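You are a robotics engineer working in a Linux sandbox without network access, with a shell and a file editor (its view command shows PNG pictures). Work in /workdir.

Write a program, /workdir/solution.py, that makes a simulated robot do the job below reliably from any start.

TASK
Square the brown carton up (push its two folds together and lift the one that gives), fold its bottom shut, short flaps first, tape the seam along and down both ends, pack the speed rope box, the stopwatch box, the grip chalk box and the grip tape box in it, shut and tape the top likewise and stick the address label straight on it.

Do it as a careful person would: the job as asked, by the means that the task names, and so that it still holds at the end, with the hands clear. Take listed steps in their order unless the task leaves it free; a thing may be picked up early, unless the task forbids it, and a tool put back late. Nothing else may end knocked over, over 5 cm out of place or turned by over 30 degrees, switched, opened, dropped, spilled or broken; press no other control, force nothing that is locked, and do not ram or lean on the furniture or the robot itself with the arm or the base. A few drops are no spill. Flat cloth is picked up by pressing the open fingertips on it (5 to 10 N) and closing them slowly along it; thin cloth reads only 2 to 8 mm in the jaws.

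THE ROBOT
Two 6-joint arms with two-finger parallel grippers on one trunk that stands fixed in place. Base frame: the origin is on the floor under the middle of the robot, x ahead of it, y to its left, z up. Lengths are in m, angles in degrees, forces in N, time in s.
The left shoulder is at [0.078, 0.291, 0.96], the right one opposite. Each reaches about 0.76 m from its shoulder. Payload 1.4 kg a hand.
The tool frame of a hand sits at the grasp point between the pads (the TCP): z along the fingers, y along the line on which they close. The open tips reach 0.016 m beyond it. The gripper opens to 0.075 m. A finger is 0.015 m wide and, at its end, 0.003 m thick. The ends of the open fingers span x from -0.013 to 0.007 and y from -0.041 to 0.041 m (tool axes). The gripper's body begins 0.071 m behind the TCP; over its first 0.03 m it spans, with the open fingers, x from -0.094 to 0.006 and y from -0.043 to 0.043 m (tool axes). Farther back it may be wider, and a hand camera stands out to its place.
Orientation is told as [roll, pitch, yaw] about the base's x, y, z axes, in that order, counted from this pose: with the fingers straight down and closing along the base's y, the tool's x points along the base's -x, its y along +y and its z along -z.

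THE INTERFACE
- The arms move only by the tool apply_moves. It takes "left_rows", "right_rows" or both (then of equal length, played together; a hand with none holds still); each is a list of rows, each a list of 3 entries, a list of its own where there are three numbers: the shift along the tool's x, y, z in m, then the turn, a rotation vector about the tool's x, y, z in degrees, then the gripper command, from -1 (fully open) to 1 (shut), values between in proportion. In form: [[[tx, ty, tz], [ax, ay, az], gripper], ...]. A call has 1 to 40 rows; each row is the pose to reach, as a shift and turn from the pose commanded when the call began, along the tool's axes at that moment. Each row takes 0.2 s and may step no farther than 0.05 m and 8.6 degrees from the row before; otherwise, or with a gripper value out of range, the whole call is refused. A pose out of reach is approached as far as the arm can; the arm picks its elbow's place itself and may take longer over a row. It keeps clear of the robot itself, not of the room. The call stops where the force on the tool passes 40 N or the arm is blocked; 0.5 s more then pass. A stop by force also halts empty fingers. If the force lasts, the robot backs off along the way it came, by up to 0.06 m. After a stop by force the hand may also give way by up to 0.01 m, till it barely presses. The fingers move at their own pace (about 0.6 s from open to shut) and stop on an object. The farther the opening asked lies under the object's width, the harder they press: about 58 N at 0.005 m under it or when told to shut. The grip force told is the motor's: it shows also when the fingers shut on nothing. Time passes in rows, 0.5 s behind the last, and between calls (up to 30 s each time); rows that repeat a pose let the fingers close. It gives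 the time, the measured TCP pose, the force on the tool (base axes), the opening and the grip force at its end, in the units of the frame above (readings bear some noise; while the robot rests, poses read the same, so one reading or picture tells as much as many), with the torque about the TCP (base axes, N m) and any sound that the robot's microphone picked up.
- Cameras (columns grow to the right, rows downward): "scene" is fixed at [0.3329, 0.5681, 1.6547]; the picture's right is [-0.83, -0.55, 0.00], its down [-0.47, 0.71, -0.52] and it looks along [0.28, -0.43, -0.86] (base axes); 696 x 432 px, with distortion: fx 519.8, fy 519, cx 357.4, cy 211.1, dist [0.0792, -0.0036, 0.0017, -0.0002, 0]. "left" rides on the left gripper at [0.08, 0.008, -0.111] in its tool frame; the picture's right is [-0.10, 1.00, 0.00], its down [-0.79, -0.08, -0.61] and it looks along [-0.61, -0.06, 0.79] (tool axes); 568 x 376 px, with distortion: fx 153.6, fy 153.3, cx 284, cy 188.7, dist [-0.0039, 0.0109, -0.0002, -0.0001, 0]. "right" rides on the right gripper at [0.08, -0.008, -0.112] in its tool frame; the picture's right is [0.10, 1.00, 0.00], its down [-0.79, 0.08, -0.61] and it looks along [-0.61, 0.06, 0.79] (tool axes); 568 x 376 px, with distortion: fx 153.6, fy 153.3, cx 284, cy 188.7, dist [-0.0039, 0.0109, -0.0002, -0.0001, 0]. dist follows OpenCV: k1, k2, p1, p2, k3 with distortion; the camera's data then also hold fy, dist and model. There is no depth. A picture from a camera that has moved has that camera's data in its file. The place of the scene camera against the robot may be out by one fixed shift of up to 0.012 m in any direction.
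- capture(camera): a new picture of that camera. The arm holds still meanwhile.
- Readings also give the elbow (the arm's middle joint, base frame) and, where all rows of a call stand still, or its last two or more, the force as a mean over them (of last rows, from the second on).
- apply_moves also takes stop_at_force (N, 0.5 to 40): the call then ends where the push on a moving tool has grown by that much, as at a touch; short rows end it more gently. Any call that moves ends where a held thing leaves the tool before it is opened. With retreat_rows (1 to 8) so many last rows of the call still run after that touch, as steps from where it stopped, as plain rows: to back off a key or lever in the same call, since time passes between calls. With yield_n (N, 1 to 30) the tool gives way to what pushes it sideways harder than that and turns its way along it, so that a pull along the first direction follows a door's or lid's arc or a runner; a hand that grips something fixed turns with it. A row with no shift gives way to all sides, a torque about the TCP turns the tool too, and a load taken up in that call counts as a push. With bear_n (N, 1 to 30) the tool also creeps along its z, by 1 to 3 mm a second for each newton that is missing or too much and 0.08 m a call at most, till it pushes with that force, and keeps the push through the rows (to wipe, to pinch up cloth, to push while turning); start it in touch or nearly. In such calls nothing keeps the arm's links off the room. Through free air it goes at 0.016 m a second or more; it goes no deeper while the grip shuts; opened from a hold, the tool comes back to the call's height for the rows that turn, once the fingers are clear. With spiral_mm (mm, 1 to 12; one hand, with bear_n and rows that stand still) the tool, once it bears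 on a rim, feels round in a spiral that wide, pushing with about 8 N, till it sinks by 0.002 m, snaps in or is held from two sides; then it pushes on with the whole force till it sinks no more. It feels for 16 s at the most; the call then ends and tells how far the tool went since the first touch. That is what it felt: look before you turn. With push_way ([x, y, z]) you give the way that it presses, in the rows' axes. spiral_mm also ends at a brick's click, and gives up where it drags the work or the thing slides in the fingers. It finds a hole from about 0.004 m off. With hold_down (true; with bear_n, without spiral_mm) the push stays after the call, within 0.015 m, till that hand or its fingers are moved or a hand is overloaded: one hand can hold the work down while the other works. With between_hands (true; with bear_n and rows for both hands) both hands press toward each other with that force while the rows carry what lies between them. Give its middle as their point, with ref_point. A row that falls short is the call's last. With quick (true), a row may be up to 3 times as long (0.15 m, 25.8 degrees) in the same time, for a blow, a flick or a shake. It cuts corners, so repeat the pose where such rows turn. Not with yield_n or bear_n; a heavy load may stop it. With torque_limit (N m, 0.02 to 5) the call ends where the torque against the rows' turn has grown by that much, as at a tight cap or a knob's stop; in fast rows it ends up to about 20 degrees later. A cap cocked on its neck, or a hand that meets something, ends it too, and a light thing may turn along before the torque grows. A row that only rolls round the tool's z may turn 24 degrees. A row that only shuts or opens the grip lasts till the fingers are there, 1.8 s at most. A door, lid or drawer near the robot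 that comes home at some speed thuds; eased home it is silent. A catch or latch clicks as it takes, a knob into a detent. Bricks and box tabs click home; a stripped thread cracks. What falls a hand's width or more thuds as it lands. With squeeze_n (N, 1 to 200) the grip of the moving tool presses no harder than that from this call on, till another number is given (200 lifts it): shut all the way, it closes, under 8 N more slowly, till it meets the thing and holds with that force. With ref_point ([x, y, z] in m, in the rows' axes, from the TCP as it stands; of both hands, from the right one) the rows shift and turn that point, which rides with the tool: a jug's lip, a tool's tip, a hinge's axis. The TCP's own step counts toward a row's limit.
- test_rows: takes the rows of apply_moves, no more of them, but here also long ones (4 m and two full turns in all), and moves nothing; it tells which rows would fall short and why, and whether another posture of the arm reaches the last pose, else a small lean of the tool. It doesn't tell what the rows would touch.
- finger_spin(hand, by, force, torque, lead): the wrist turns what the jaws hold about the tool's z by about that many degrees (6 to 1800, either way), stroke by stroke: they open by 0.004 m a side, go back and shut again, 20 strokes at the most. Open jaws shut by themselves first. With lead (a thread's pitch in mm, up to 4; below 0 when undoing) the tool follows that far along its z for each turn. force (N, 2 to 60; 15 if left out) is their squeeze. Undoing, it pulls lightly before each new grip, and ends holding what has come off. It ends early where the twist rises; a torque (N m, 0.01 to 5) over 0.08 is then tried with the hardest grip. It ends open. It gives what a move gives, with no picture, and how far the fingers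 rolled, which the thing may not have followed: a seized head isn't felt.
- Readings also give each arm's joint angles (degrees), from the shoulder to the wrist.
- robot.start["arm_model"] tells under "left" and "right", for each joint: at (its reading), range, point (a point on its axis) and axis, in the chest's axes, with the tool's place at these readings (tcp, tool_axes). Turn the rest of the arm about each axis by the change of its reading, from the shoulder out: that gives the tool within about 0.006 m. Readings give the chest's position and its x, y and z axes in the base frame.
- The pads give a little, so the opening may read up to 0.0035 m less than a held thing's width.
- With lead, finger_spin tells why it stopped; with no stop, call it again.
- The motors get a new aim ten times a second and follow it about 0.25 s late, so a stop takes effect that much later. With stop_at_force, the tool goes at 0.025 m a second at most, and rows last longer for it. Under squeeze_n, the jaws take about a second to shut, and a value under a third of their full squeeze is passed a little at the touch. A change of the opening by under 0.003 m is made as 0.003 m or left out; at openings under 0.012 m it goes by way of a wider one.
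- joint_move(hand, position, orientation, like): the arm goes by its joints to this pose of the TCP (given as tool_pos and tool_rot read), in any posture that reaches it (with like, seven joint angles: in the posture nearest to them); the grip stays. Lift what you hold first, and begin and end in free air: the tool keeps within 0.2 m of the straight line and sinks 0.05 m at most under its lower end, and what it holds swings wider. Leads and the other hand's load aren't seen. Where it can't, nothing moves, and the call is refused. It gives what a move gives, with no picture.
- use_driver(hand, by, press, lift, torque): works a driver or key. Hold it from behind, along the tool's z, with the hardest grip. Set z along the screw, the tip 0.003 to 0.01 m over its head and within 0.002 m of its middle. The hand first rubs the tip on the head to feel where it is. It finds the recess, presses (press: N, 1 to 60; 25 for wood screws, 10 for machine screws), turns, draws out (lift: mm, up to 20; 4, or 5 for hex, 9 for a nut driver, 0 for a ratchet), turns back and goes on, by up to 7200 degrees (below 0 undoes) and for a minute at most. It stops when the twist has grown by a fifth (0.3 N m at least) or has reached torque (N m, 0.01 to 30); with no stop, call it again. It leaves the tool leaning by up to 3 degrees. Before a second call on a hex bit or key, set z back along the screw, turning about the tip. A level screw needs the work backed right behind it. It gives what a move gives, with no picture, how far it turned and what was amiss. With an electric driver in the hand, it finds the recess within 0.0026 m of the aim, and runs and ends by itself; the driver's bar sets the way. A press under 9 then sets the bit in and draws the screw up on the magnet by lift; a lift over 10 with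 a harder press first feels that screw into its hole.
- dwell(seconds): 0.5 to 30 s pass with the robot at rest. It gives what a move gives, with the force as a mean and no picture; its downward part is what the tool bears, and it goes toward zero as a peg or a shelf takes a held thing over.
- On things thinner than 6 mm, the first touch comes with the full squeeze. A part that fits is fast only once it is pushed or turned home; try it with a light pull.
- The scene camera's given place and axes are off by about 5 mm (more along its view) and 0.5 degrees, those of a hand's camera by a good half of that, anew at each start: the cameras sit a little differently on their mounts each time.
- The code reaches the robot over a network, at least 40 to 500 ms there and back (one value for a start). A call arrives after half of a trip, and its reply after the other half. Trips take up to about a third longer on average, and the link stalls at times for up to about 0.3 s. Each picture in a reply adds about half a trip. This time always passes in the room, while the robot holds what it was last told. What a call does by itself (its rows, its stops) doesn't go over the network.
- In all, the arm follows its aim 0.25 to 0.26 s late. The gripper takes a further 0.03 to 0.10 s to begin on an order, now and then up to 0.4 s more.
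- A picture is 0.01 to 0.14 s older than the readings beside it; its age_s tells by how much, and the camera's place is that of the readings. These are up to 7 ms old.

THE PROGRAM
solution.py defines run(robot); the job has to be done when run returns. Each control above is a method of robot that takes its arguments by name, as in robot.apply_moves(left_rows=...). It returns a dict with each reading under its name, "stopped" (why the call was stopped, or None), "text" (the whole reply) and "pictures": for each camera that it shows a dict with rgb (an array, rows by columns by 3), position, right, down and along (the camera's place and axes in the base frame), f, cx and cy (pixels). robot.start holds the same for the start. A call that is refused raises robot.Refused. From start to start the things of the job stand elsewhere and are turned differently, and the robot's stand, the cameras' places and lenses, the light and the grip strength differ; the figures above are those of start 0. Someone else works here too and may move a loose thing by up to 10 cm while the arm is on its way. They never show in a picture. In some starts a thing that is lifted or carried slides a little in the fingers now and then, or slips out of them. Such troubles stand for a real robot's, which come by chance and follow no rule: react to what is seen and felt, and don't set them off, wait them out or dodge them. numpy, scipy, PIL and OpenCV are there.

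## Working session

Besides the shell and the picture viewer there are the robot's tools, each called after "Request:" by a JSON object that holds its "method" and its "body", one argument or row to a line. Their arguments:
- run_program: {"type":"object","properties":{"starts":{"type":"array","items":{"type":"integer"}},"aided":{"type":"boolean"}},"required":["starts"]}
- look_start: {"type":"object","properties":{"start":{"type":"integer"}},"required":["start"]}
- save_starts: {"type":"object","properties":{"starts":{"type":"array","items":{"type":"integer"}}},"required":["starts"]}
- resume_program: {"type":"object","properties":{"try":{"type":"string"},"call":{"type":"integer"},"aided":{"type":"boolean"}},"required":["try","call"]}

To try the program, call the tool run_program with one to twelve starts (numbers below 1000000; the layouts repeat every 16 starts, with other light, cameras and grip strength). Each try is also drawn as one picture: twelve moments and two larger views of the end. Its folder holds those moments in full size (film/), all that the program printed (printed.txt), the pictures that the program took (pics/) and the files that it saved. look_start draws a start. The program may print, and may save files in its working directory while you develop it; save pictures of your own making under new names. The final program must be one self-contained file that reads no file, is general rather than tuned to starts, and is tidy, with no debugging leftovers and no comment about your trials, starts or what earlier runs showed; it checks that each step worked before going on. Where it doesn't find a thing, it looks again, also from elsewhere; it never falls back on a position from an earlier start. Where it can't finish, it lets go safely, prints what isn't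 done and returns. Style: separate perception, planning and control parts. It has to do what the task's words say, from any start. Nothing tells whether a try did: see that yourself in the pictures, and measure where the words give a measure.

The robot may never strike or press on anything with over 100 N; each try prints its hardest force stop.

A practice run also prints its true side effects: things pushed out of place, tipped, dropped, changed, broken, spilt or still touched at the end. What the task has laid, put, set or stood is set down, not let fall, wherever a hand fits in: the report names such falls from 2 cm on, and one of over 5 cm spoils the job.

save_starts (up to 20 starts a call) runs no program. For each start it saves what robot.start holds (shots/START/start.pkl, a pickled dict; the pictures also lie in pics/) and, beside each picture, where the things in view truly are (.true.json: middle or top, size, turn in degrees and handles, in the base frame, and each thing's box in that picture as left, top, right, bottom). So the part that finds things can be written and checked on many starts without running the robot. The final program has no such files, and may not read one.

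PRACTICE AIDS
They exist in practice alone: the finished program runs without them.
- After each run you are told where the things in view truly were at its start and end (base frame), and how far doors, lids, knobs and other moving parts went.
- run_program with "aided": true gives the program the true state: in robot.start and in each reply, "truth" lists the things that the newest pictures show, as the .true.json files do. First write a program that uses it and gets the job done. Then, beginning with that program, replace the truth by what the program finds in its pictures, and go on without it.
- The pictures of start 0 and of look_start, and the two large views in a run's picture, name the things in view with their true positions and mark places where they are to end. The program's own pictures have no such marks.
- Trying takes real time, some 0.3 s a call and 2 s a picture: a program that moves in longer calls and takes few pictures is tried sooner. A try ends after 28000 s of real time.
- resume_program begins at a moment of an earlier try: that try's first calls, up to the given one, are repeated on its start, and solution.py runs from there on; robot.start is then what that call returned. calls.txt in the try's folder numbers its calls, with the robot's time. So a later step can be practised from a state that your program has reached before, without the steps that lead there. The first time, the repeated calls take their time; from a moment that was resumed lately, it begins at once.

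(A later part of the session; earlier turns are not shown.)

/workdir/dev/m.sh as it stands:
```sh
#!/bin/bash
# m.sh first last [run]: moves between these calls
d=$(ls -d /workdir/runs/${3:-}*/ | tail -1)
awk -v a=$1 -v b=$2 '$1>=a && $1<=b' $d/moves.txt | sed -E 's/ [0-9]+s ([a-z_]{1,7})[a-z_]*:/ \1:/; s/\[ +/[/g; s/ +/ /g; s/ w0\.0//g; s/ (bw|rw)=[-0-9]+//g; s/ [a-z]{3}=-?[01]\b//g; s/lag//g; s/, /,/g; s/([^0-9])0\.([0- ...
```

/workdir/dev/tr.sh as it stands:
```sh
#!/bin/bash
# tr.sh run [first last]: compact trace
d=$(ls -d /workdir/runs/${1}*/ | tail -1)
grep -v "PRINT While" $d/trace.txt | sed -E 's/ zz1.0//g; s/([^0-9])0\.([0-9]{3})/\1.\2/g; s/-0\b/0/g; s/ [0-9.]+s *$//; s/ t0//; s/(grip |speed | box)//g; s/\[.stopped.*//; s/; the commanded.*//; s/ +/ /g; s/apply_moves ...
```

```bash
cd /workdir/dev; sed -n 1,112p src/40_skills.py; sed -n 171,318p src/40_skills.py
```

```text
# =====================================================================================
# The job: moving the carton about
# =====================================================================================

UPSIDE_DOWN, UPRIGHT = MAT + 0.124, MAT + 0.05
SHUT_FLAPS = dict.fromkeys(range(4), 90)
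ASIDE = 0.061


def mat_front(worker):
    return worker.things["mat"].pose.p[0] - MAT_SIZE[0] / 2


def mat_right(worker):
    return worker.things["mat"].pose.p[1] - MAT_SIZE[1] / 2


def bring(worker, wish, needs, move, turns=(0,), content=0.8):
    """Moves the carton, by move(worker, goal), until it stands about as well for needs(carton) as it can."""
    planner = worker.planner
    if planner.merit("carton", worker.carton, needs) > content:
        return
    goal = planner.station("carton", wish, needs, turns)
    best = planner.merit("carton", goal, needs)

    def there():
        distance, angle = worker.carton.pose.gap(goal.pose)
        return distance < 0.012 and angle < 3 or distance < 0.03 and angle < 7 and planner.merit("carton", worker.carton, needs) > best - 0.25

    try:
        worker.until(there, lambda: move(worker, goal), "move the carton", 5)
    except Failed:
        if planner.merit("carton", worker.carton, needs) < min(0, best - 0.5):
            raise


def glide_poses(worker, goal):
    """The carton's poses, closely spaced, on a free way to its goal."""
    path = [worker.carton.pose] + worker.planner.glide("carton", worker.carton, goal)
    return [a.blend(b, t) for a, b in zip(path, path[1:]) for t in np.linspace(0, 1, 2 + int(a.gap(b)[1] / 6))[1:]]


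def drag_flat(worker, goal):
    """Slides the flat carton under two fingertips, through 30 degrees at the most."""
    hands, start = worker.hands, worker.carton.pose
    poses = [pose for pose in glide_poses(worker, goal) if start.gap(pose)[1] < 31]
    across = rz(wrap(start.yaw - poses[-1].yaw) / 2) @ Y
    spots = {hand: start.local(start.p + 0.003 * Z - 0.085 * side * across) for hand, side in SIDE.items()}

    def pressing(pose, before=None):
        pulls = {hand: pose.at(spot) - (before or pose).at(spot) for hand, spot in spots.items()}
        return {hand: fingertip_on(hand, pose.at(spots[hand]), 2.2 * pull / (np.linalg.norm(pull) + 0.001) - 4 * Z)
                for hand, pull in pulls.items()}

    worker.go(**shifted(pressing(start), 0.09 * Z))
    worker.confirm("carton", *HANDS)
    hands.together(shifted(pressing(start), 0.01 * Z), pressing(start), speed=0.06, rest=2)
    for before, pose in zip([start] + poses, poses):
        hands.together(pressing(before.blend(pose, 0.1), before), pressing(pose, before), speed=0.05, rest=0)
    hands.together(pressing(poses[-1]), shifted(pressing(poses[-1]), FREE), shifted(pressing(poses[-1]), 0.09 * Z), speed=0.08)
    worker.look("carton", worker.carton.but(pose=poses[-1]), worker.carton)


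def tow(worker, goal, hand, pose_on, weight):
    """Draws the open carton by a flap, and takes some of its weight off the mat."""
    hands, carton = worker.hands, worker.carton
    if hand not in worker.pinching:
        worker.pinch(hand, pose_on, 0.06 * Z, squeeze=50 if weight > Carton.WEIGHT else 30)
    worker.park(OTHER[hand])
    grasp, poses = carton.pose.inverse() @ hands.target(hand), glide_poses(worker, goal)
    lift = 0.004 * Z * (weight > 0)
    hands.load[hand] = weight, grasp.local(FREE) * (weight <= Carton.WEIGHT)
    hands.move(hand, *[Way(pose @ grasp + lift, push=FREE) for pose in [carton.pose] + poses], speed=0.05, spin=20)
    hands.load[hand] = None
    hands.move(hand, poses[-1] @ grasp, rest=2)
    worker.things["carton"] = goal
    worker.unpinch(hand, 0.06 * Z)
    worker.look("carton", goal, carton)


def take_by_the_sides(worker, hold):
    """Brings both fingertips to the long walls; hold(force, gap) gives their waypoints."""
    hands = worker.hands
    worker.go(**shifted(hold(0, 0.04), 0.05 * Z))
    hands.together(hold(0, 0.015), speed=0.08)
    hands.together(hold(0, 0), hold(9, 0), speed=0.04, rest=2)


def leave_the_sides(worker, hold):
    worker.hands.load.update(left=None, right=None)
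    worker.hands.together(hold(9, 0), hold(5, 0), hold(0, 0), hold(0, 0.03), speed=0.035)
    worker.hands.together(shifted(hold(0, 0.05), 0.06 * Z))


def side_hold(carton, force=0.0, gap=0.0):
    return by_the_sides(carton, carton.pose.p, -45, force, gap, 34)


def slide_by_the_sides(worker, goal):
    """Shifts the shut carton between two fingertips."""
    carton, poses = worker.carton, glide_poses(worker, goal)
    weight = carton.WEIGHT + sum(box.WEIGHT for box in worker.packed.values())
    take_by_the_sides(worker, functools.partial(side_hold, carton))
    worker.hands.load.update(left=(weight / 2, TIP), right=(weight / 2, TIP))
    worker.hands.together(*[side_hold(carton.but(pose=pose + 0.005 * Z), 9) for pose in [carton.pose] + poses], speed=0.05, spin=20)
    worker.things["carton"] = goal
    leave_the_sides(worker, functools.partial(side_hold, goal))
    worker.look("carton", goal, carton)


def make_room(worker, wish, needs, turns):
    """Moves boxes to the left if they keep the carton from a good place, or would be out of reach behind it."""
    planner, middle = worker.planner, worker.things["mat"].pose.p[1]
    behind = [name for name in Box.KINDS if worker.things[name].pose.p[1] < middle]
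    for names in [behind] + [behind + [name] for name in Box.KINDS if name not in behind] + [list(Box.KINDS)]:
        place = planner.without(*names).station("carton", wish, needs, turns)
        if planner.without(*names).merit("carton", place, needs) > 0.65:
            break
    room = planner.room_for(*needs(place))

    def aside(box):
        return [box], [{"left": Way(box.pose @ box_grasp(box, 0, 0.02, 0), WIDE, loose=True)}], room + (0, 0, 0, 0.01)

    def spot(name):
        x, y, _ = worker.things[name].pose.p
        wish = box_at(worker, name, np.clip(x, 0.36, 0.52), max(y + 0.08, middle + 0.3), 0)
        return planner.station(name, wish, aside, (0, 30, -30, 60, -60, 90), 0.18)

    def will_do(box):
        return box.pose.p[1] > middle and clearance(room, Blocks(box.hull())) > 0.01

    for name in names:
        with contextlib.suppress(Failed):
            shift_box(worker, name, functools.partial(spot, name), will_do, 5)
        if worker.cargo:
            worker.put_back(*worker.cargo)


# =====================================================================================
# The job: squaring the carton up and standing it on its head
# =====================================================================================

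def squaring_needs(carton):
    tube = carton.sheared(80, 3)
    first, second = Squaring(carton), Squaring(tube)
    return [carton, carton.sheared(130, 3)], [first.around(), first.raising(75), second.raising(95), {"right": second.overbending(135)},
                                              {"right": Erecting(tube, tube).approach()[0]}]


def take_by_the_folds(worker):
    hands = worker.hands
    worker.go(**shifted(Squaring(worker.carton).around(), 0.12 * Z))
    carton = worker.confirm("carton", *HANDS)
    squaring = Squaring(carton)
    hands.together(shifted(squaring.around(), 0.015 * Z))
    hands.settle(*HANDS)
    hands.together(shifted(squaring.around(), -0.002 * Z), squaring.around(pressed=True), speed=0.03, rest=2)
    squaring = Squaring(carton.but(pose=carton.pose - (0.007 + hands.lag("left") @ squaring.along) * squaring.along))
    hands.move("right", Way(push=-Z), squaring.fold(squaring.start, -Z), speed=0.03, rest=2)
    return squaring


def lead_fold(hands, squaring, start, goal, force=4.0, rest=1):
    shears = np.linspace(start, goal, 2 + int(abs(goal - start) / 4))[1:]
    hands.together(*[squaring.raising(shear, force) for shear in shears], speed=0.04, rest=rest)
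    if np.linalg.norm(hands.lag("right")) > 0.028:
        raise Failed("the fingers slipped off the folds")


def leave_the_fold(hands, squaring, start, goal):
    hands.move("right", *[squaring.fold(shear, gap=0.003) for shear in np.linspace(start, goal, 10)[1:]], speed=0.04)
    hands.move("right", Way(hands.target("right"), 0.045) + (0.02 * squaring.along + 0.03 * Z))


def break_open(worker):
    """While the carton only tilts and does not open, the fingertips stay as far apart as they were."""
    hands, squaring = worker.hands, take_by_the_folds(worker)
    lead, flat = functools.partial(lead_fold, hands, squaring), squaring.FLAT

    def span():
        return np.linalg.norm(hands.pose("left").at(TIP) - hands.pose("right").at(TIP))

    lead(flat, flat, 2)
    for force in (15, 21, 27):
        lead(flat, flat, 9)
        squaring.floor -= (hands.lag("left") + hands.lag("right")) @ squaring.along / 2 * squaring.along
        lead(flat, flat, 9)
        wide = span()
        lead(flat, 10, 9)
        lead(10, 10, force, rest=3)
        lead(10, 38, force)
        if span() < wide - 0.01:
            lead(38, 78)
            leave_the_fold(hands, squaring, 78, 35)
            break
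        lead(38, flat, 8)
    else:
        lead(flat, flat, 0)
    hands.move("left", Way(push=FREE), squaring.stop(0.03) + 0.05 * Z)
    worker.look("carton", *worker.carton.sheared(30, 3).likely_upsets())


def overbend_folds(worker):
    """The creases keep more than half of their greatest bend."""
    hands, squaring = worker.hands, take_by_the_folds(worker)
    for start, goal in itertools.pairwise(np.linspace(squaring.start, 95, 3)):
        lead_fold(hands, squaring, start, goal)
    hands.move("right", squaring.overbending(100), speed=0.04, rest=3)
    hands.move("left", Way(push=FREE), squaring.stop(0.06) + 0.07 * Z, squaring.stop(0.16) + 0.18 * Z)
    hands.move("right", *[squaring.overbending(shear) for shear in np.linspace(100, 136, 8)[1:]], speed=0.04, rest=6)
    leave_the_fold(hands, squaring, 136, 88)
    worker.look("carton", *worker.carton.sheared(80, 3).likely_upsets())


def creasing_needs(lying, standing):
    erecting = Erecting(lying, standing)
    moments = [{"right": way} for way in erecting.ways()[2::2]]
    for hand, side in SIDE.items():
        holder = Way(side_pinch(standing, OTHER[hand], 2 + side), SHUT)
        moments += [{hand: short_flap_push(standing, hand, aside).way(angle, 0, *off), OTHER[hand]: holder}
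                    for aside, angle, *off in ((0, 0, 0.06, 0.04), (ASIDE, 5), (ASIDE, 45), (0, 60), (0, 140))]
    return [standing, erecting.tilted(33, 1, 0)], moments


def stand_on_its_head(worker):
    hands, lying = worker.hands, worker.carton
    wish = Carton(Pose((max(0.455, mat_front(worker) + 0.075), -0.06, UPSIDE_DOWN), rz(-90)), lying.shear)
    standing = worker.planner.station("carton", wish, functools.partial(creasing_needs, lying), (0, -8, 8, 16))
    erecting = Erecting(lying, standing)
    worker.park("left")
    worker.go(right=erecting.approach()[0])
    hands.move("right", *erecting.approach()[1:], speed=0.05, rest=2)
    worker.close_on_flap("right", 8, 0.045)
    hands.load["right"] = 0.7, FREE
    hands.move("right", *erecting.ways()[:2], speed=0.06)
    worker.close_on_flap("right", 20, 0.03)
    hands.move("right", *erecting.ways()[2:], speed=0.08, rest=2)
    hands.load["right"] = None
    hands.move("right", Way(), rest=2)
    worker.look("carton", standing, lying)


def square_up(worker):
    flat, turns = worker.carton, (0, -10, 10, -20, 20)
    wish = flat.varied(0, 0, wrap(-90 - flat.pose.yaw) * 0.7)
    make_room(worker, wish, squaring_needs, turns)
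    bring(worker, wish, squaring_needs, drag_flat, turns, 0.6)

    def act():
        shear = worker.carton.shear
        (break_open if shear < 15 else overbend_folds if shear < 66 else stand_on_its_head)(worker)

    worker.until(lambda: worker.carton.stands(), act, "square the carton up", 14)


# =====================================================================================
# The job: folding the flaps
# =====================================================================================
```

```bash
cd /workdir/dev; ./tr.sh 105_start22 36 200 | grep -v "take_by_the_folds$" | cut -c1-135; a=$(grep -n "^class Squaring" src/20_gestures.py | cut -d: -f1); sed -n "$a,$((a+92))p" src/20_gestures.py
```

```text
36 54s square_up
 36 54s make_room (.425,-.062,.729) y-86 zz0.0 sh3 up[0 0 0 0]
 36 54s shift_box stopwatch 5
 36 54s ferry stopwatch (.330,.368,.736) y0
 ~38 stopwatch 1v (.333,.198,.734) y166 sup0.61 ERR 0,-1,0 y0.3
 ~49 stopwatch 1v (.329,.370,.736) y-180 sup0.66 ERR -1,1,2 y0.4
 49 114s drag_flat (.410,-.062,.729) y-66 zz0.0 sh3 up[0 0 0 0]
 ~53 carton 2v (.422,-.062,.728) y-76 zz0.0 sh3 up[1 -1 1 2] sup0.76 ERR -1,-1,-1 y0.1 t1 sh0 up[1 -1 1 2]
 ~61 carton 2v (.417,-.060,.728) y-69 zz0.0 sh3 up[1 -2 2 2] sup0.79 ERR -2,-1,-1 y0.1 sh-1 up[nan -2 2 2]
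 61 146s break_open
 ~65 carton 2v (.417,-.061,.728) y-69 zz0.0 sh3 up[1 -1 1 2] sup0.71 ERR -1,-3,0 y0.1 t1 sh-1 up[1 -1 1 2]
 ~84 carton 2v (.412,-.044,.759) y-70 zz0.0 sh27 up[1 -1 -1 1] sup0.75 ERR 0,-2,0 y0.0 sh1 up[1 -1 -1 1]
 84 201s overbend_folds
 ~88 carton 2v (.410,-.043,.759) y-70 zz0.0 sh27 up[1 -1 -2 1] sup0.65 ERR -2,-2,0 y0.1 sh0 up[1 -1 -2 1]
 !! 94 apply_moves stopped in row 18 (right hand): the held thing left the tool
 96 FAILED in overbend_folds: stopped in row 18 (right hand): the held thing left the tool
 96 233s recover
 ~104 carton 2v (.385,.014,.779) y-72 zz0.0 sh46 up[0 -1 -2 1] sup0.73 ERR 0,-6,-2 y-2.2 t4 sh1 up[0 -1 -2 0]
 104 246s overbend_folds
 ~108 carton 2v (.385,.014,.779) y-72 zz0.0 sh46 up[-1 -1 -2 1] sup0.68 ERR 0,-6,-2 y-2.1 t4 sh1 up[-1 -1 -2 0]
 !! 116 apply_moves stopped in row 11 (right hand): the held thing left the tool
 118 FAILED in overbend_folds: stopped in row 11 (right hand): the held thing left the tool
 118 279s recover
 ~125 carton 2v (.365,.062,.779) y-73 zz0.0 sh46 up[-1 -1 -2 1] sup0.66 ERR 1,-8,-5 y0.9 t5 sh1 up[-1 -1 -2 0]
 125 290s overbend_folds
 ~129 carton 2v (.365,.062,.780) y-73 zz0.0 sh46 up[-1 -1 -2 1] sup0.67 ERR 0,-5,-2 y-1.8 t4 sh1 up[-1 -1 -2 0]
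 !! 137 apply_moves stopped in row 6 (right hand): the held thing left the tool
 139 FAILED in overbend_folds: stopped in row 6 (right hand): the held thing left the tool
 139 322s recover
 ~147 carton 2v (.351,.101,.779) y-72 zz0.0 sh46 up[-1 -2 -3 1] sup0.69 ERR -2,-1,-1 y0.0 sh0 up[-1 -2 -3 0]
 147 337s overbend_folds
 ~151 carton 2v (.351,.102,.780) y-72 zz0.0 sh47 up[-1 -1 -3 1] sup0.64 ERR -2,-1,1 y0.1 sh1 up[-1 -1 -3 0]
 !! 152 ["left hand out of reach, approached as far as the arm can: row 4 (row 4: the arm would meet the robot's body; short by .008 m 
 154 FAILED in take_by_the_folds: a pose was out of reach
 154 FAILED in overbend_folds: a pose was out of reach
 154 352s recover
 ~162 carton 2v (.351,.101,.781) y-72 zz0.0 sh48 up[1 0 -2 0] sup0.66 ERR -1,-2,1 y0.2 sh2 up[1 0 -2 -1]
 162 366s overbend_folds
 ~166 carton 2v (.351,.101,.780) y-72 zz0.0 sh47 up[0 0 -3 0] sup0.63 ERR -1,-2,1 y0.1 sh2 up[0 0 -3 -1]
 !! 169 ["left hand out of reach, approached as far as the arm can: row 1 (row 1: the arm would meet the robot's body; short by .004 m 
 171 FAILED in take_by_the_folds: a pose was out of reach
 171 FAILED in overbend_folds: a pose was out of reach
 171 384s recover
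 ~180 carton 2v (.353,.098,.781) y-72 zz0.0 sh48 up[0 -1 -3 0] sup0.62 ERR 0,-2,2 y0.0 sh3 up[0 -1 -3 -1]
 180 400s overbend_folds
 ~184 carton 2v (.352,.099,.780) y-72 zz0.0 sh46 up[-1 -1 -2 0] sup0.63 ERR -1,-1,1 y0.1 sh1 up[-1 -1 -2 -1]
 !! 189 ["left hand out of reach, approached as far as the arm can: row 7 (row 7: the arm would meet the robot's body; short by .007 m 
 191 FAILED in take_by_the_folds: a pose was out of reach
 191 FAILED in overbend_folds: a pose was out of reach
 191 424s recover
 ~200 carton 2v (.356,.093,.776) y-73 zz0.0 sh43 up[-1 -2 -2 -1] sup0.62 ERR 1,-2,0 y0.1 sh1 up[-1 -2 -2 -1]
 200 440s overbend_folds
class Squaring:
    """The left fingertip stops the left fold on the mat; the right hand pushes the other fold toward it and up.

    The flat carton gives only to a push at the height of its hinge, which is where the edge of one finger stands while the other
    rests on the mat. Once it is a little open, the fold is taken between the open fingertips."""

    FLAT = 2.0

    def __init__(self, carton):
        self.floor = Pose((*carton.hinge(3).at(0, 0, -carton.HINGE[3])[:2], MAT), rz(carton.pose.yaw))
        self.facing, self.along = self.floor.R @ rz(90), self.floor.R[:, 0]
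        self.flat = carton.shear < 15
        self.start = self.FLAT if self.flat else carton.shear

    def stop(self, gap=0.0, push=FREE):
        return Way(at_tip(self.floor.at(-0.104 - gap, 0, 0), self.facing @ from_rpy(-43, 0, 0)), SHUT, push, loose=True)

    def diagonal(self, shear):
        return self.floor.R @ unit(vec(0.2 + 0.15 * cosd(shear), 0, 0.15 * sind(shear)))

    def fold(self, shear, push=FREE, gap=0.0):
        if self.flat:
            jaws, roll, on_wall, at = 0.008, 40, vec(0.15 + gap, 0, 0), TIP + 0.007 * Y
        else:
            jaws, roll, at = 0.03, np.interp(shear, (90, 135), (36, 24)), TIP - 0.015 * Y
            on_wall = vec(0.137 + gap, 0, -np.interp(shear, (20, 50), (0.009, 0.004)) - gap * sind(shear))
        R = self.facing @ from_rpy(roll, -10 * (not self.flat), 0)
        return Way(Pose(self.floor.at(vec(0.1, 0, 0.0037) + ry(-shear) @ on_wall) - R @ at, R), jaws, push, at, loose=True)

    def raising(self, shear, force=4.0):
        """It takes a great force to break the flat carton open, and little afterward."""
        force = np.interp(shear, (17, 26, 40, 80), (force, min(force, 12), 8, 4)) if self.flat else min(4, 1.5 + (shear - self.start) / 12)
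        return {"left": self.stop(0, 0.85 * force * (self.diagonal(shear) @ self.along) * self.along - 8 * Z),
                "right": self.fold(shear, -force * self.diagonal(shear) - np.interp(shear, (self.FLAT, 6), (4, 0)) * Z)}

    def overbending(self, shear):
        """Pressed from above, the tube stays in place by itself."""
        return self.fold(shear, -1.2 * self.along - 5 * Z)

    def around(self, pressed=False):
        """Both hands a little way off the folds."""
        return {"left": self.stop(0.007, -8 * Z * pressed), "right": self.fold(self.start, -3 * Z * (pressed and self.flat), 0.012)}


class Erecting:
    """The right hand wedges the upper flap of the lying tube in its jaws, carries the tube tilted and stands it up over its far edge."""

    EDGE, DEPTH, SLOPE = vec(0, -0.077, -0.123), 0.031, 45
    STAGES = ((12, 0.1, 0), (22, 0.3, 0), (33, 0.7, 0.005), (33, 1, 0.005), (38, 1, 0), (50, 1, 0), (65, 1, 0), (80, 1, 0), (89, 1, 0))

    def __init__(self, lying, standing):
        self.lying = lying
        self.feet = [Pose((*pose.at(self.EDGE)[:2], MAT), rz(pose.yaw)) for pose in (lying.pose, standing.pose)]

    def tilted(self, tilt, share, lift):
        foot = self.feet[0].blend(self.feet[1], share)
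        R = foot.R @ rx(90 - tilt)
        return self.lying.but(pose=Pose(foot.p + lift * Z - R @ self.EDGE, R))

    def wedging(self, carton, tilt, opening=None):
        """The hand, no flatter than it can be, with the flap's edge on its lower finger."""
        angle = max(0, self.SLOPE - tilt)
        opening = opening or self.DEPTH * sind(angle) / cosd(angle)
        edge = carton.hinge(1) @ Pose(carton.FLAP * Z)
        return edge @ Pose(FREE, rx(angle)) @ (edge.inverse() @ side_pinch(carton, "right", 1) - opening / 2 * Y)

    def approach(self):
        out = self.lying.pose.R[:, 2]
        return [Way(self.wedging(self.lying, 0, opening) + far * out, opening) for opening, far in ((0.06, 0.04), (0.06, -0.002), (0.038, -0.004))]

    def ways(self):
        return [Way(self.wedging(self.tilted(*stage), stage[0]), SHUT, -np.interp(stage[0], (33, 50), (0, 2)) * Z) for stage in self.STAGES]


class Tumble:
    """A quarter turn of the carton away from the robot, held between the fingertips at its centre of mass."""

    CENTRE = vec(0, 0, -0.012)

    def __init__(self, carton, place):
        self.carton = carton
        self.start, self.place = [Pose(there.pose.at(self.CENTRE), rz(there.heading)) for there in (carton, place)]

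    def turned(self, angle, lift=0.0):
        base = self.start.blend(self.place, min(1, angle / 40))
        R = base.R @ ry(angle) @ self.start.R.T @ self.carton.pose.R
        height = -((self.carton.pose.local(self.carton.corners()) - self.CENTRE) @ R[2]).min()
        return self.carton.but(pose=Pose(vec(*base.p[:2], MAT + height + lift) - R @ self.CENTRE, R))

    def hold(self, angle, lift=0.0, force=9.0, gap=0.0):
        carton = self.turned(angle, lift)
        return by_the_sides(carton, carton.pose.at(self.CENTRE), min(angle, 85) - 70, force, gap)
```

```bash
cd /workdir/dev; ./m.sh 88 96 105_start22; ./m.sh 109 118 105_start22; echo;  ./tr.sh 105_start22 200 360 | grep -v "take_by_the_folds$\|recover" | grep "~" | awk 'NR%2==0' | cut -c1-100; echo; ./tr.sh 105_start21 36 260 | grep -v "take_by_the_folds$\|recover" | cut -c1-100
```

```text
89 take_by:215 l [1 1 2] F[0 2 2] r [0 1 1] F[0 0 0] w29.9 | [.381,.022,.724] y-69 t0 lw=27
90 take_by:216 l [-1 0 1] F[0 1 1] | [.381,.022,.724] y-69 t0 lw=27
91 take_by:217 l [4 0 -2] F[1 -2 -11] r [2 1 2] F[0 0 0] w29.9 | [.381,.022,.724] y-69 t0 lw=27
92 take_by:219 r [0 3 6] F[0 1 -1] w30.1 | [.377,.033,.724] y-69 t0 lw=25
93 lead_fo:225 l [3 2 -3] F[2 -3 -10] r [4 -5 -1] F[-1 2 -2] w30.3 | [.377,.033,.724] y-69 t1 lw=62
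94 lead_fo:225 l [4 2 -3] F[2 -4 -11] r [4 -5 1] F[-1 2 -3] w29.9 | [.377,.032,.725] y-69 t1 lw=97
109 take_by:215 l [-3 -1 -1] F[0 -1 -2] r [1 0 1] F[0 0 0] w29.6 | [.362,.066,.724] y-72 t0 lw=45
110 take_by:216 l [1 0 1] F[0 0 1] | [.362,.066,.724] y-72 t0 lw=45
111 take_by:216 r [2 0 3] F[0 0 1] w29.6 | [.362,.066,.724] y-72 t0 lw=45
112 take_by:216 r [0 -1 3] F[0 -1 1] w29.6 | [.362,.066,.724] y-72 t0 lw=45
113 take_by:217 l [4 1 0] F[1 0 -8] r [3 -1 3] F[0 0 1] w29.6 | [.362,.066,.724] y-72 t0 lw=45
114 take_by:219 r [2 7 8] F[0 1 -1] w29.8 | [.359,.076,.724] y-72 t0 lw=42
115 lead_fo:225 l [4 1 0] F[1 -2 -8] r [6 -7 -1] F[0 1 -2] w30.3 | [.359,.076,.724] y-73 t0 lw=72
116 lead_fo:225 l [4 1 -1] F[1 -3 -9] r [2 6 0] F[-2 7 -10] w29.9 | [.359,.076,.724] y-72 t0 lw=92

 ~204 carton 2v (.354,.094,.777) y-73 zz0.0 sh44 up[-1 -1 -3 -1] sup0.63 ERR -1,-1,1 y0.2 sh1 up[-1 
 ~225 carton 2v (.351,.100,.780) y-73 zz0.0 sh47 up[-1 0 -4 -2] sup0.63 ERR -1,-1,1 y0.1 sh1 up[-1 0
 ~247 carton 2v (.354,.102,.780) y-74 zz0.0 sh47 up[0 -1 -3 -2] sup0.61 ERR -1,-1,1 y0.0 sh1 up[0 -1
 ~268 carton 2v (.350,.115,.780) y-74 zz0.0 sh47 up[0 -1 -3 -2] sup0.63 ERR -2,-1,1 y0.1 sh1 up[0 -1
 ~288 carton 2v (.345,.125,.780) y-76 zz0.0 sh46 up[-2 -1 -2 -3] sup0.58 ERR -2,-1,0 y0.2 sh1 up[-2 
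 ~309 carton 2v (.340,.130,.780) y-76 zz0.0 sh47 up[-2 -1 -2 -3] sup0.59 ERR -2,-1,0 y0.1 sh1 up[-2 
 ~333 carton 2v (.339,.137,.780) y-76 zz0.0 sh47 up[-1 0 -2 -3] sup0.60 ERR -2,-1,1 y0.1 sh1 up[-1 0

36 46s square_up
 36 46s make_room (.389,-.099,.729) y-96 zz0.0 sh3 up[0 0 0 0]
 36 46s shift_box chalk 5
 36 46s ferry chalk (.487,.239,.740) y0
 ~38 chalk 1v (.518,.188,.738) y162 sup0.66 ERR 1,-1,0 y0.2
 ~50 chalk 1v (.485,.240,.740) y-179 sup0.62 ERR 0,1,2 y0.6
 50 102s drag_flat (.419,-.114,.729) y-106 zz0.0 sh3 up[0 0 0 0]
 ~54 carton 2v (.386,-.097,.728) y-110 zz0.0 sh3 up[0 -1 0 1] sup0.80 ERR -2,1,0 y0.4 t1 sh0 up[nan 
 ~59 carton 2v (.418,-.110,.728) y-108 zz0.0 sh3 up[1 -2 0 2] sup0.79 ERR -1,0,0 y0.4 t1 sh0 up[nan 
 59 123s break_open
 ~63 carton 2v (.418,-.110,.728) y-109 zz0.0 sh3 up[1 -1 -1 2] sup0.66 ERR -1,-1,0 y0.3 t1 sh0 up[1 
 73 FAILED in break_open: the fingers slipped off the folds
 ~80 carton 2v (.421,-.103,.728) y-109 zz0.0 sh3 up[0 -1 -1 1] sup0.72 ERR 0,0,0 y0.2 t1 sh-1 up[0 -
 80 160s break_open
 ~84 carton 2v (.422,-.103,.728) y-109 zz0.0 sh3 up[1 -1 -1 1] sup0.65 ERR 0,0,0 y0.2 t1 sh0 up[1 -1
 94 FAILED in break_open: the fingers slipped off the folds
 ~101 carton 2v (.420,-.107,.728) y-109 zz0.0 sh3 up[0 -1 -1 0] sup0.69 ERR 0,-1,0 y0.3 t1 sh0 up[0 
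 101 196s break_open
 ~105 carton 2v (.420,-.106,.728) y-109 zz0.0 sh3 up[1 -1 -1 1] sup0.66 ERR 0,-1,0 y0.2 t1 sh0 up[1 
 112 FAILED in break_open: the fingers slipped off the folds
 ~119 carton 2v (.422,-.104,.728) y-109 zz0.0 sh3 up[1 0 -1 0] sup0.68 ERR 0,-1,0 y0.3 t1 sh0 up[1 0
 119 228s break_open
 ~123 carton 2v (.422,-.104,.728) y-109 zz0.0 sh3 up[1 -1 -1 0] sup0.64 ERR 1,-1,0 y0.3 t1 sh0 up[1 
 133 FAILED in break_open: the fingers slipped off the folds
 ~140 carton 2v (.423,-.104,.728) y-109 zz0.0 sh3 up[0 -1 -1 -1] sup0.70 ERR 1,-1,0 y0.4 t1 sh0 up[0
 140 264s break_open
 ~144 carton 2v (.422,-.104,.728) y-109 zz0.0 sh3 up[1 -1 -1 1] sup0.64 ERR 0,-1,0 y0.3 t1 sh0 up[1 
 154 FAILED in break_open: the fingers slipped off the folds
 ~161 carton 2v (.423,-.103,.728) y-110 zz0.0 sh3 up[0 -1 -1 0] sup0.62 ERR 2,-2,0 y0.6 t1 sh-1 up[0
 161 301s break_open
 ~165 carton 2v (.421,-.102,.728) y-109 zz0.0 sh3 up[1 -1 -1 1] sup0.65 ERR 0,0,0 y0.3 t1 sh-1 up[1 
 172 FAILED in break_open: the fingers slipped off the folds
 ~179 carton 2v (.423,-.102,.728) y-109 zz0.0 sh3 up[0 -1 -1 0] sup0.71 ERR 1,-1,0 y0.2 t1 sh0 up[0 
 179 333s break_open
 ~183 carton 2v (.421,-.100,.728) y-109 zz0.0 sh3 up[1 -1 -1 0] sup0.65 ERR 0,0,0 y0.1 t1 sh-1 up[1 
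 190 FAILED in break_open: the fingers slipped off the folds
 ~197 carton 2v (.422,-.101,.728) y-109 zz0.0 sh3 up[0 -1 -1 -1] sup0.70 ERR 0,0,0 y0.1 t1 sh0 up[0 
 197 365s break_open
 ~201 carton 2v (.422,-.101,.728) y-109 zz0.0 sh3 up[1 -1 -1 0] sup0.65 ERR 0,0,0 y0.0 t1 sh0 up[1 -
 ~217 carton 2v (.426,-.085,.759) y-109 zz0.0 sh27 up[-1 -1 -1 -1] sup0.68 ERR 0,-1,0 y0.1 sh1 up[-1
 217 408s overbend_folds
 ~221 carton 2v (.425,-.084,.759) y-109 zz0.0 sh27 up[-1 -1 -1 0] sup0.64 ERR -1,0,0 y0.0 sh1 up[-1 
 ~236 carton 2v (.447,-.016,.800) y-108 zz0.0 sh85 up[0 -1 -1 0] sup0.66 ERR -2,1,0 y0.5 sh0 up[0 -1
 236 458s stand_on_its_head
 ~249 carton 3v (.440,-.010,.846) y-91 sh80 up[-1 1 1 0] sup0.66 ERR 1,-1,0 y0.4 sh1 up[-1 0 0 -1]
249 498s fold_bottom
 249 498s crease_short_flap left
```

```bash
cd /workdir/dev; ./m.sh 64 74 105_start21; ./m.sh 105 112 105_start21;  ./m.sh 202 213 105_start21; sed -n 88,222p src/30_control.py
```

```text
64 take_by:215 l [0 -1 3] F[0 0 0] r [0 1 1] F[0 0 0] w8.0 | [.435,-.035,.724] y-108 t0 lw=2
65 take_by:216 l [0 -1 3] F[0 0 0] | [.435,-.035,.724] y-108 t0 lw=2
66 take_by:216 l [1 -1 1] F[0 -1 -1] | [.435,-.035,.724] y-108 t0 lw=2
67 take_by:216 l [1 -1 0] F[0 0 0] | [.435,-.035,.724] y-108 t0 lw=2
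68 take_by:217 l [3 -1 0] F[0 0 -8] r [4 0 3] F[0 1 -4] w7.7 | [.435,-.035,.724] y-108 t0 lw=2
69 take_by:219 r [5 8 2] F[2 5 -5] w8.2 | [.435,-.035,.724] y-108 t0 lw=2
70 lead_fo:225 l [2 0 -1] F[0 -2 -8] r [5 8 2] F[2 7 -8] w8.0 | [.435,-.035,.724] y-108 t0 lw=2
71 lead_fo:225 l [3 0 -1] F[-2 -7 -8] r [5 8 3] F[5 13 -8] w8.6 | [.435,-.035,.724] y-108 t0 lw=2
72 lead_fo:225 l [1 -3 -1] F[-2 -8 -9] r [4 4 2] F[4 11 -6] w8.4 | [.435,-.035,.724] y-108 t0 lw=2
73 lead_fo:225 l [2 -2 -1] F[-2 -8 -9] r [-7 -25 -16] F[0 -1 0] w8.0 | [.439,-.027,.724] y-108 t0 lw=2
74 square_:313 l [-1 -4 -1] F[0 -2 -3] | [.439,-.027,.724] y-108 t0 lw=2
106 take_by:215 l [0 2 0] F[0 1 2] r [1 -1 0] F[0 -1 1] w8.0 | [.438,-.031,.724] y-108 t0 lw=2
107 take_by:217 l [3 0 0] F[0 1 -7] r [2 -1 3] F[0 -1 -1] w7.7 | [.438,-.031,.724] y-108 t0 lw=2
108 take_by:219 r [5 11 2] F[2 6 -7] w8.3 | [.438,-.031,.724] y-108 t0 lw=2
109 lead_fo:225 l [3 0 -1] F[0 -1 -7] r [5 11 2] F[3 8 -9] w8.0 | [.438,-.031,.724] y-108 t0 lw=2
110 lead_fo:225 l [4 -1 -1] F[-2 -7 -7] r [5 11 3] F[5 14 -9] w8.6 | [.438,-.031,.724] y-108 t0 lw=2
111 lead_fo:225 l [1 -3 -2] F[-2 -8 -9] r [4 6 3] F[4 10 -5] w8.5 | [.438,-.031,.724] y-108 t0 lw=2
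112 lead_fo:225 l [2 -3 -1] F[-2 -8 -8] r [-2 -27 -14] F[0 -1 1] w8.0 | [.439,-.028,.724] y-108 t0 lw=2
202 take_by:215 l [2 1 2] F[0 1 1] r [1 0 1] F[0 0 1] w8.0 | [.44,-.025,.724] y-108 t0 lw=2
203 take_by:216 l [0 -1 1] F[0 0 0] | [.44,-.025,.724] y-108 t0 lw=2
204 take_by:217 l [1 -1 0] F[0 0 -8] r [4 -1 1] F[0 0 -2] w7.7 | [.44,-.025,.724] y-108 t0 lw=2
205 take_by:219 r [0 3 0] F[0 2 -2] w8.0 | [.441,-.022,.724] y-108 t0 lw=2
206 lead_fo:225 l [2 2 -1] F[0 -2 -9] r [1 3 1] F[1 4 -5] w7.8 | [.441,-.022,.724] y-108 t0 lw=2
207 lead_fo:225 l [3 2 -1] F[-2 -7 -8] r [-2 -2 1] F[2 6 -2] w7.4 | [.443,-.017,.724] y-108 t0 lw=2
208 lead_fo:225 l [3 2 0] F[-2 -7 -8] r [-1 -2 1] F[2 6 -2] w7.6 | [.443,-.016,.724] y-108 t0 lw=2
209 lead_fo:225 l [3 2 -1] F[-2 -7 -8] r [1 -2 1] F[3 8 0] w7.4 | [.443,-.016,.73] y-109 t3 lw=2
210 lead_fo:225 l [4 1 0] F[-4 -11 -7] r [-1 -2 0] F[4 12 0] w6.8 | [.443,-.016,.724] y-108 t0 lw=10
211 lead_fo:225 l [2 1 -1] F[-2 -6 -8] r [0 -4 -1] F[2 6 -2] w7.7 | [.443,-.016,.724] y-108 t0 lw=39
212 lead_fo:225 l [2 1 -1] F[-1 -3 -8] r [1 -4 0] F[0 1 -1] w8.0 | [.442,-.017,.725] y-109 t1 lw=79
213 leave_t:231 r [0 0 1] F[0 -1 1] w8.0 | [.442,-.017,.724] y-109 t0 lw=27

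    def aim_at_rest(self, hand):
        self.lead[hand], self.trim[hand], self.push[hand] = np.zeros((3, 6))
        self.aim[hand] = self.angles(hand)

    def order(self, hand, angles, wrench):
        """The readings to ask for, friction aside, to stand at these angles with this wrench; and the friction there."""
        arm, torques = self.arms[hand], self.torques(hand, angles, wrench)
        borne = arm.weight(angles) + torques
        return (angles - arm.offsets + arm.FLEX * borne + torques / self.STIFFNESS,
                self.FRICTION + self.LOAD_FRICTION * abs(borne) / self.STIFFNESS)

    def bearable(self, hand, angles, wrench):
        """As much of the wrench as the joints can exert without the robot taking the arm for blocked."""
        idle, friction = self.order(hand, angles, np.zeros(6))
        give = (1 + self.LOAD_FRICTION) * abs(self.order(hand, angles, wrench)[0] - idle)
        return wrench / max(1, (give / (self.GREATEST_GIVE - friction)).max())

    def play(self, tracks, rest=1, **options):
        """Plays tracks of (angles, jaws, wrench), one entry a row, for one hand or both together."""
        rows = {}
        for hand, track in tracks.items():
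            arm, lead, trim = self.arms[hand], self.lead[hand], self.trim[hand]
            last, rows[hand] = self.order(hand, self.aim[hand], self.push[hand])[0], []
            for angles, jaws, wrench in track + track[-1:] * rest:
                order, friction = self.order(hand, angles, wrench)
                lead = np.clip(lead + 6 * (order - last), -friction, friction)
                trim, last = trim * np.exp(-abs(order - last) / 12), order
                rows[hand].append((arm.nominal(np.clip(order + lead + trim, arm.LOW + 0.3, arm.HIGH - 0.3)), jaws))
            self.aim[hand], self.lead[hand], self.trim[hand], self.push[hand] = angles, lead, trim, wrench
        steps, last = [], {hand: self.sent[hand] for hand in tracks}
        for row in zip(*rows.values()):
            gaps = np.array([last[hand].gap(pose) for hand, (pose, _) in zip(tracks, row)])
            parts = int((gaps / (0.048, 8.3)).max()) + 1
            steps += [{hand: (last[hand].blend(pose, k / parts), jaws) for hand, (pose, jaws) in zip(tracks, row)}
                      for k in range(1, parts + 1)]
            last = {hand: pose for hand, (pose, _) in zip(tracks, row)}
        for begin in range(0, len(steps), 40):
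            self.send(steps[begin:begin + 40], options)

    def send(self, steps, options):
        arguments = {}
        for hand in steps[0]:
            back = self.sent[hand].inverse()
            moves = [(back @ step[hand][0], step[hand][1]) for step in steps]
            arguments[hand + "_rows"] = [[move.p.tolist(), rotvec(move.R).tolist(), float(np.clip(1 - 2 * jaws / WIDE, -1, 1))]
                                         for move, jaws in moves]
            self.sent[hand], self.jaws[hand] = steps[-1][hand]
        try:
            reply = self.call("apply_moves", **arguments, **options)
            trouble = reply["stopped"] or "out of reach" in reply["text"] and "a pose was out of reach"
        except self.robot.Refused as refusal:
            trouble = str(refusal)
        if trouble:
            for hand in HANDS:
                self.resync(hand)
            raise Failed(trouble)

    def resync(self, hand):
        """Makes the commanded pose known again after a call that ended early."""
        pose = self.read_pose(hand)
        with contextlib.suppress(self.robot.Refused):
            self.call("joint_move", hand=hand, position=pose.p.tolist(), orientation=to_rpy(pose.R).tolist(),
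                      like=list(self.reading[hand + "_joint angles"]))
        self.sent[hand] = pose
        self.aim_at_rest(hand)

    def follow(self, speed=0.12, spin=30.0, rest=1, curved=False, options=None, **paths):
        """Moves through waypoints (poses or Ways), given per hand; both hands keep in step.

        Legs are straight, or with `curved` straight in joint space."""
        tracks = {hand: [] for hand in paths}
        state = {hand: (self.target(hand), self.aim[hand], self.jaws[hand], self.push[hand]) for hand in paths}
        for ways in zip(*paths.values()):
            goal, count = {}, 1
            for hand, way in zip(paths, ways):
                way = way if isinstance(way, Way) else Way(way)
                before, angles_before, jaws, wrench_before = state[hand]
                pose = way.pose_for(self.arms[hand]) if way.pose else before
                angles = self.reach(hand, pose) if way.pose else angles_before
                wrench = wrench_before if way.push is None else np.r_[way.push, np.cross(pose.R @ way.at, way.push)]
                goal[hand] = (pose, angles, jaws if way.jaws is None else way.jaws, self.bearable(hand, angles, wrench))
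                distance, angle = before.gap(pose)
                seconds = max(distance / speed, angle / spin, abs(angles - angles_before).max() / (1.5 * spin),
                              np.linalg.norm((wrench - wrench_before)[:3]) / 12)
                count = max(count, int(np.ceil(seconds / 0.2 - 1e-3)))
            for hand in paths:
                (a, qa, _, wa), (b, qb, jaws, wb) = state[hand], goal[hand]
                tracks[hand] += [(qa + t * (qb - qa) if curved or a is b else self.reach(hand, a.blend(b, t)),
                                  jaws, wa + t * (wb - wa)) for t in np.arange(1, count + 1) / count]
            state = goal
        for hand, track in tracks.items():
            (before, _, _), (angles, jaws, wrench) = ([(self.aim[hand], 0, 0)] + track)[-2:]
            track[-1:-1] = [(before + t * (angles - before), jaws, wrench) for t in (0.6, 0.88) if rest]
        self.play(tracks, rest, **(options or {}))

    def reach(self, hand, pose):
        angles = self.arms[hand].solve(pose)
        if self.arms[hand].margin(angles) < -4:
            raise Failed(f"the {hand} hand cannot reach {np.round(pose.p, 3).tolist()}")
        return angles

    def move(self, hand, *waypoints, **settings):
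        self.follow(**{hand: waypoints}, **settings)

    def together(self, *moments, **settings):
        """Moves through moments, each of which gives the waypoints of the hands by name."""
        self.follow(**{hand: [moment[hand] for moment in moments] for hand in moments[0]}, **settings)

    def shift(self, hand, by, **settings):
        self.move(hand, self.arms[hand].eased(self.target(hand) + by), **settings)

    def settle(self, *hands, within=0.002):
        """In free air, trims away what the hands are off their targets."""
        for _ in range(3):
            off = [hand for hand in hands if np.linalg.norm(self.lag(hand)) > within]
            if not off:
                return
            for hand in off:
                error, friction = self.aim[hand] - self.angles(hand), self.order(hand, self.aim[hand], self.push[hand])[1]
                way, astray = np.sign(error), abs(error) > 0.12
                ahead = np.clip(way * (self.lead[hand] + self.trim[hand] + error), 0.8 * friction, friction + 1.5)
                self.lead[hand] = np.where(astray, way * friction, self.lead[hand])
                self.trim[hand] = np.where(astray, way * (ahead - friction), self.trim[hand])
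            self.follow(**{hand: [Way()] for hand in off})

    def relieve(self, hand):
        """Stops the hand pressing on whatever holds it off its target; returns whether anything did."""
        lag = self.lag(hand)
        if np.linalg.norm(lag) > 0.008:
            self.move(hand, Way(self.target(hand) - lag + 0.002 * unit(lag), push=FREE), speed=0.05, rest=2)
        return np.linalg.norm(lag) > 0.008

    def lower(self, hand, way):
        """Goes to a waypoint bit by bit, and stays where something bears the hand first; returns whether it got there."""
```

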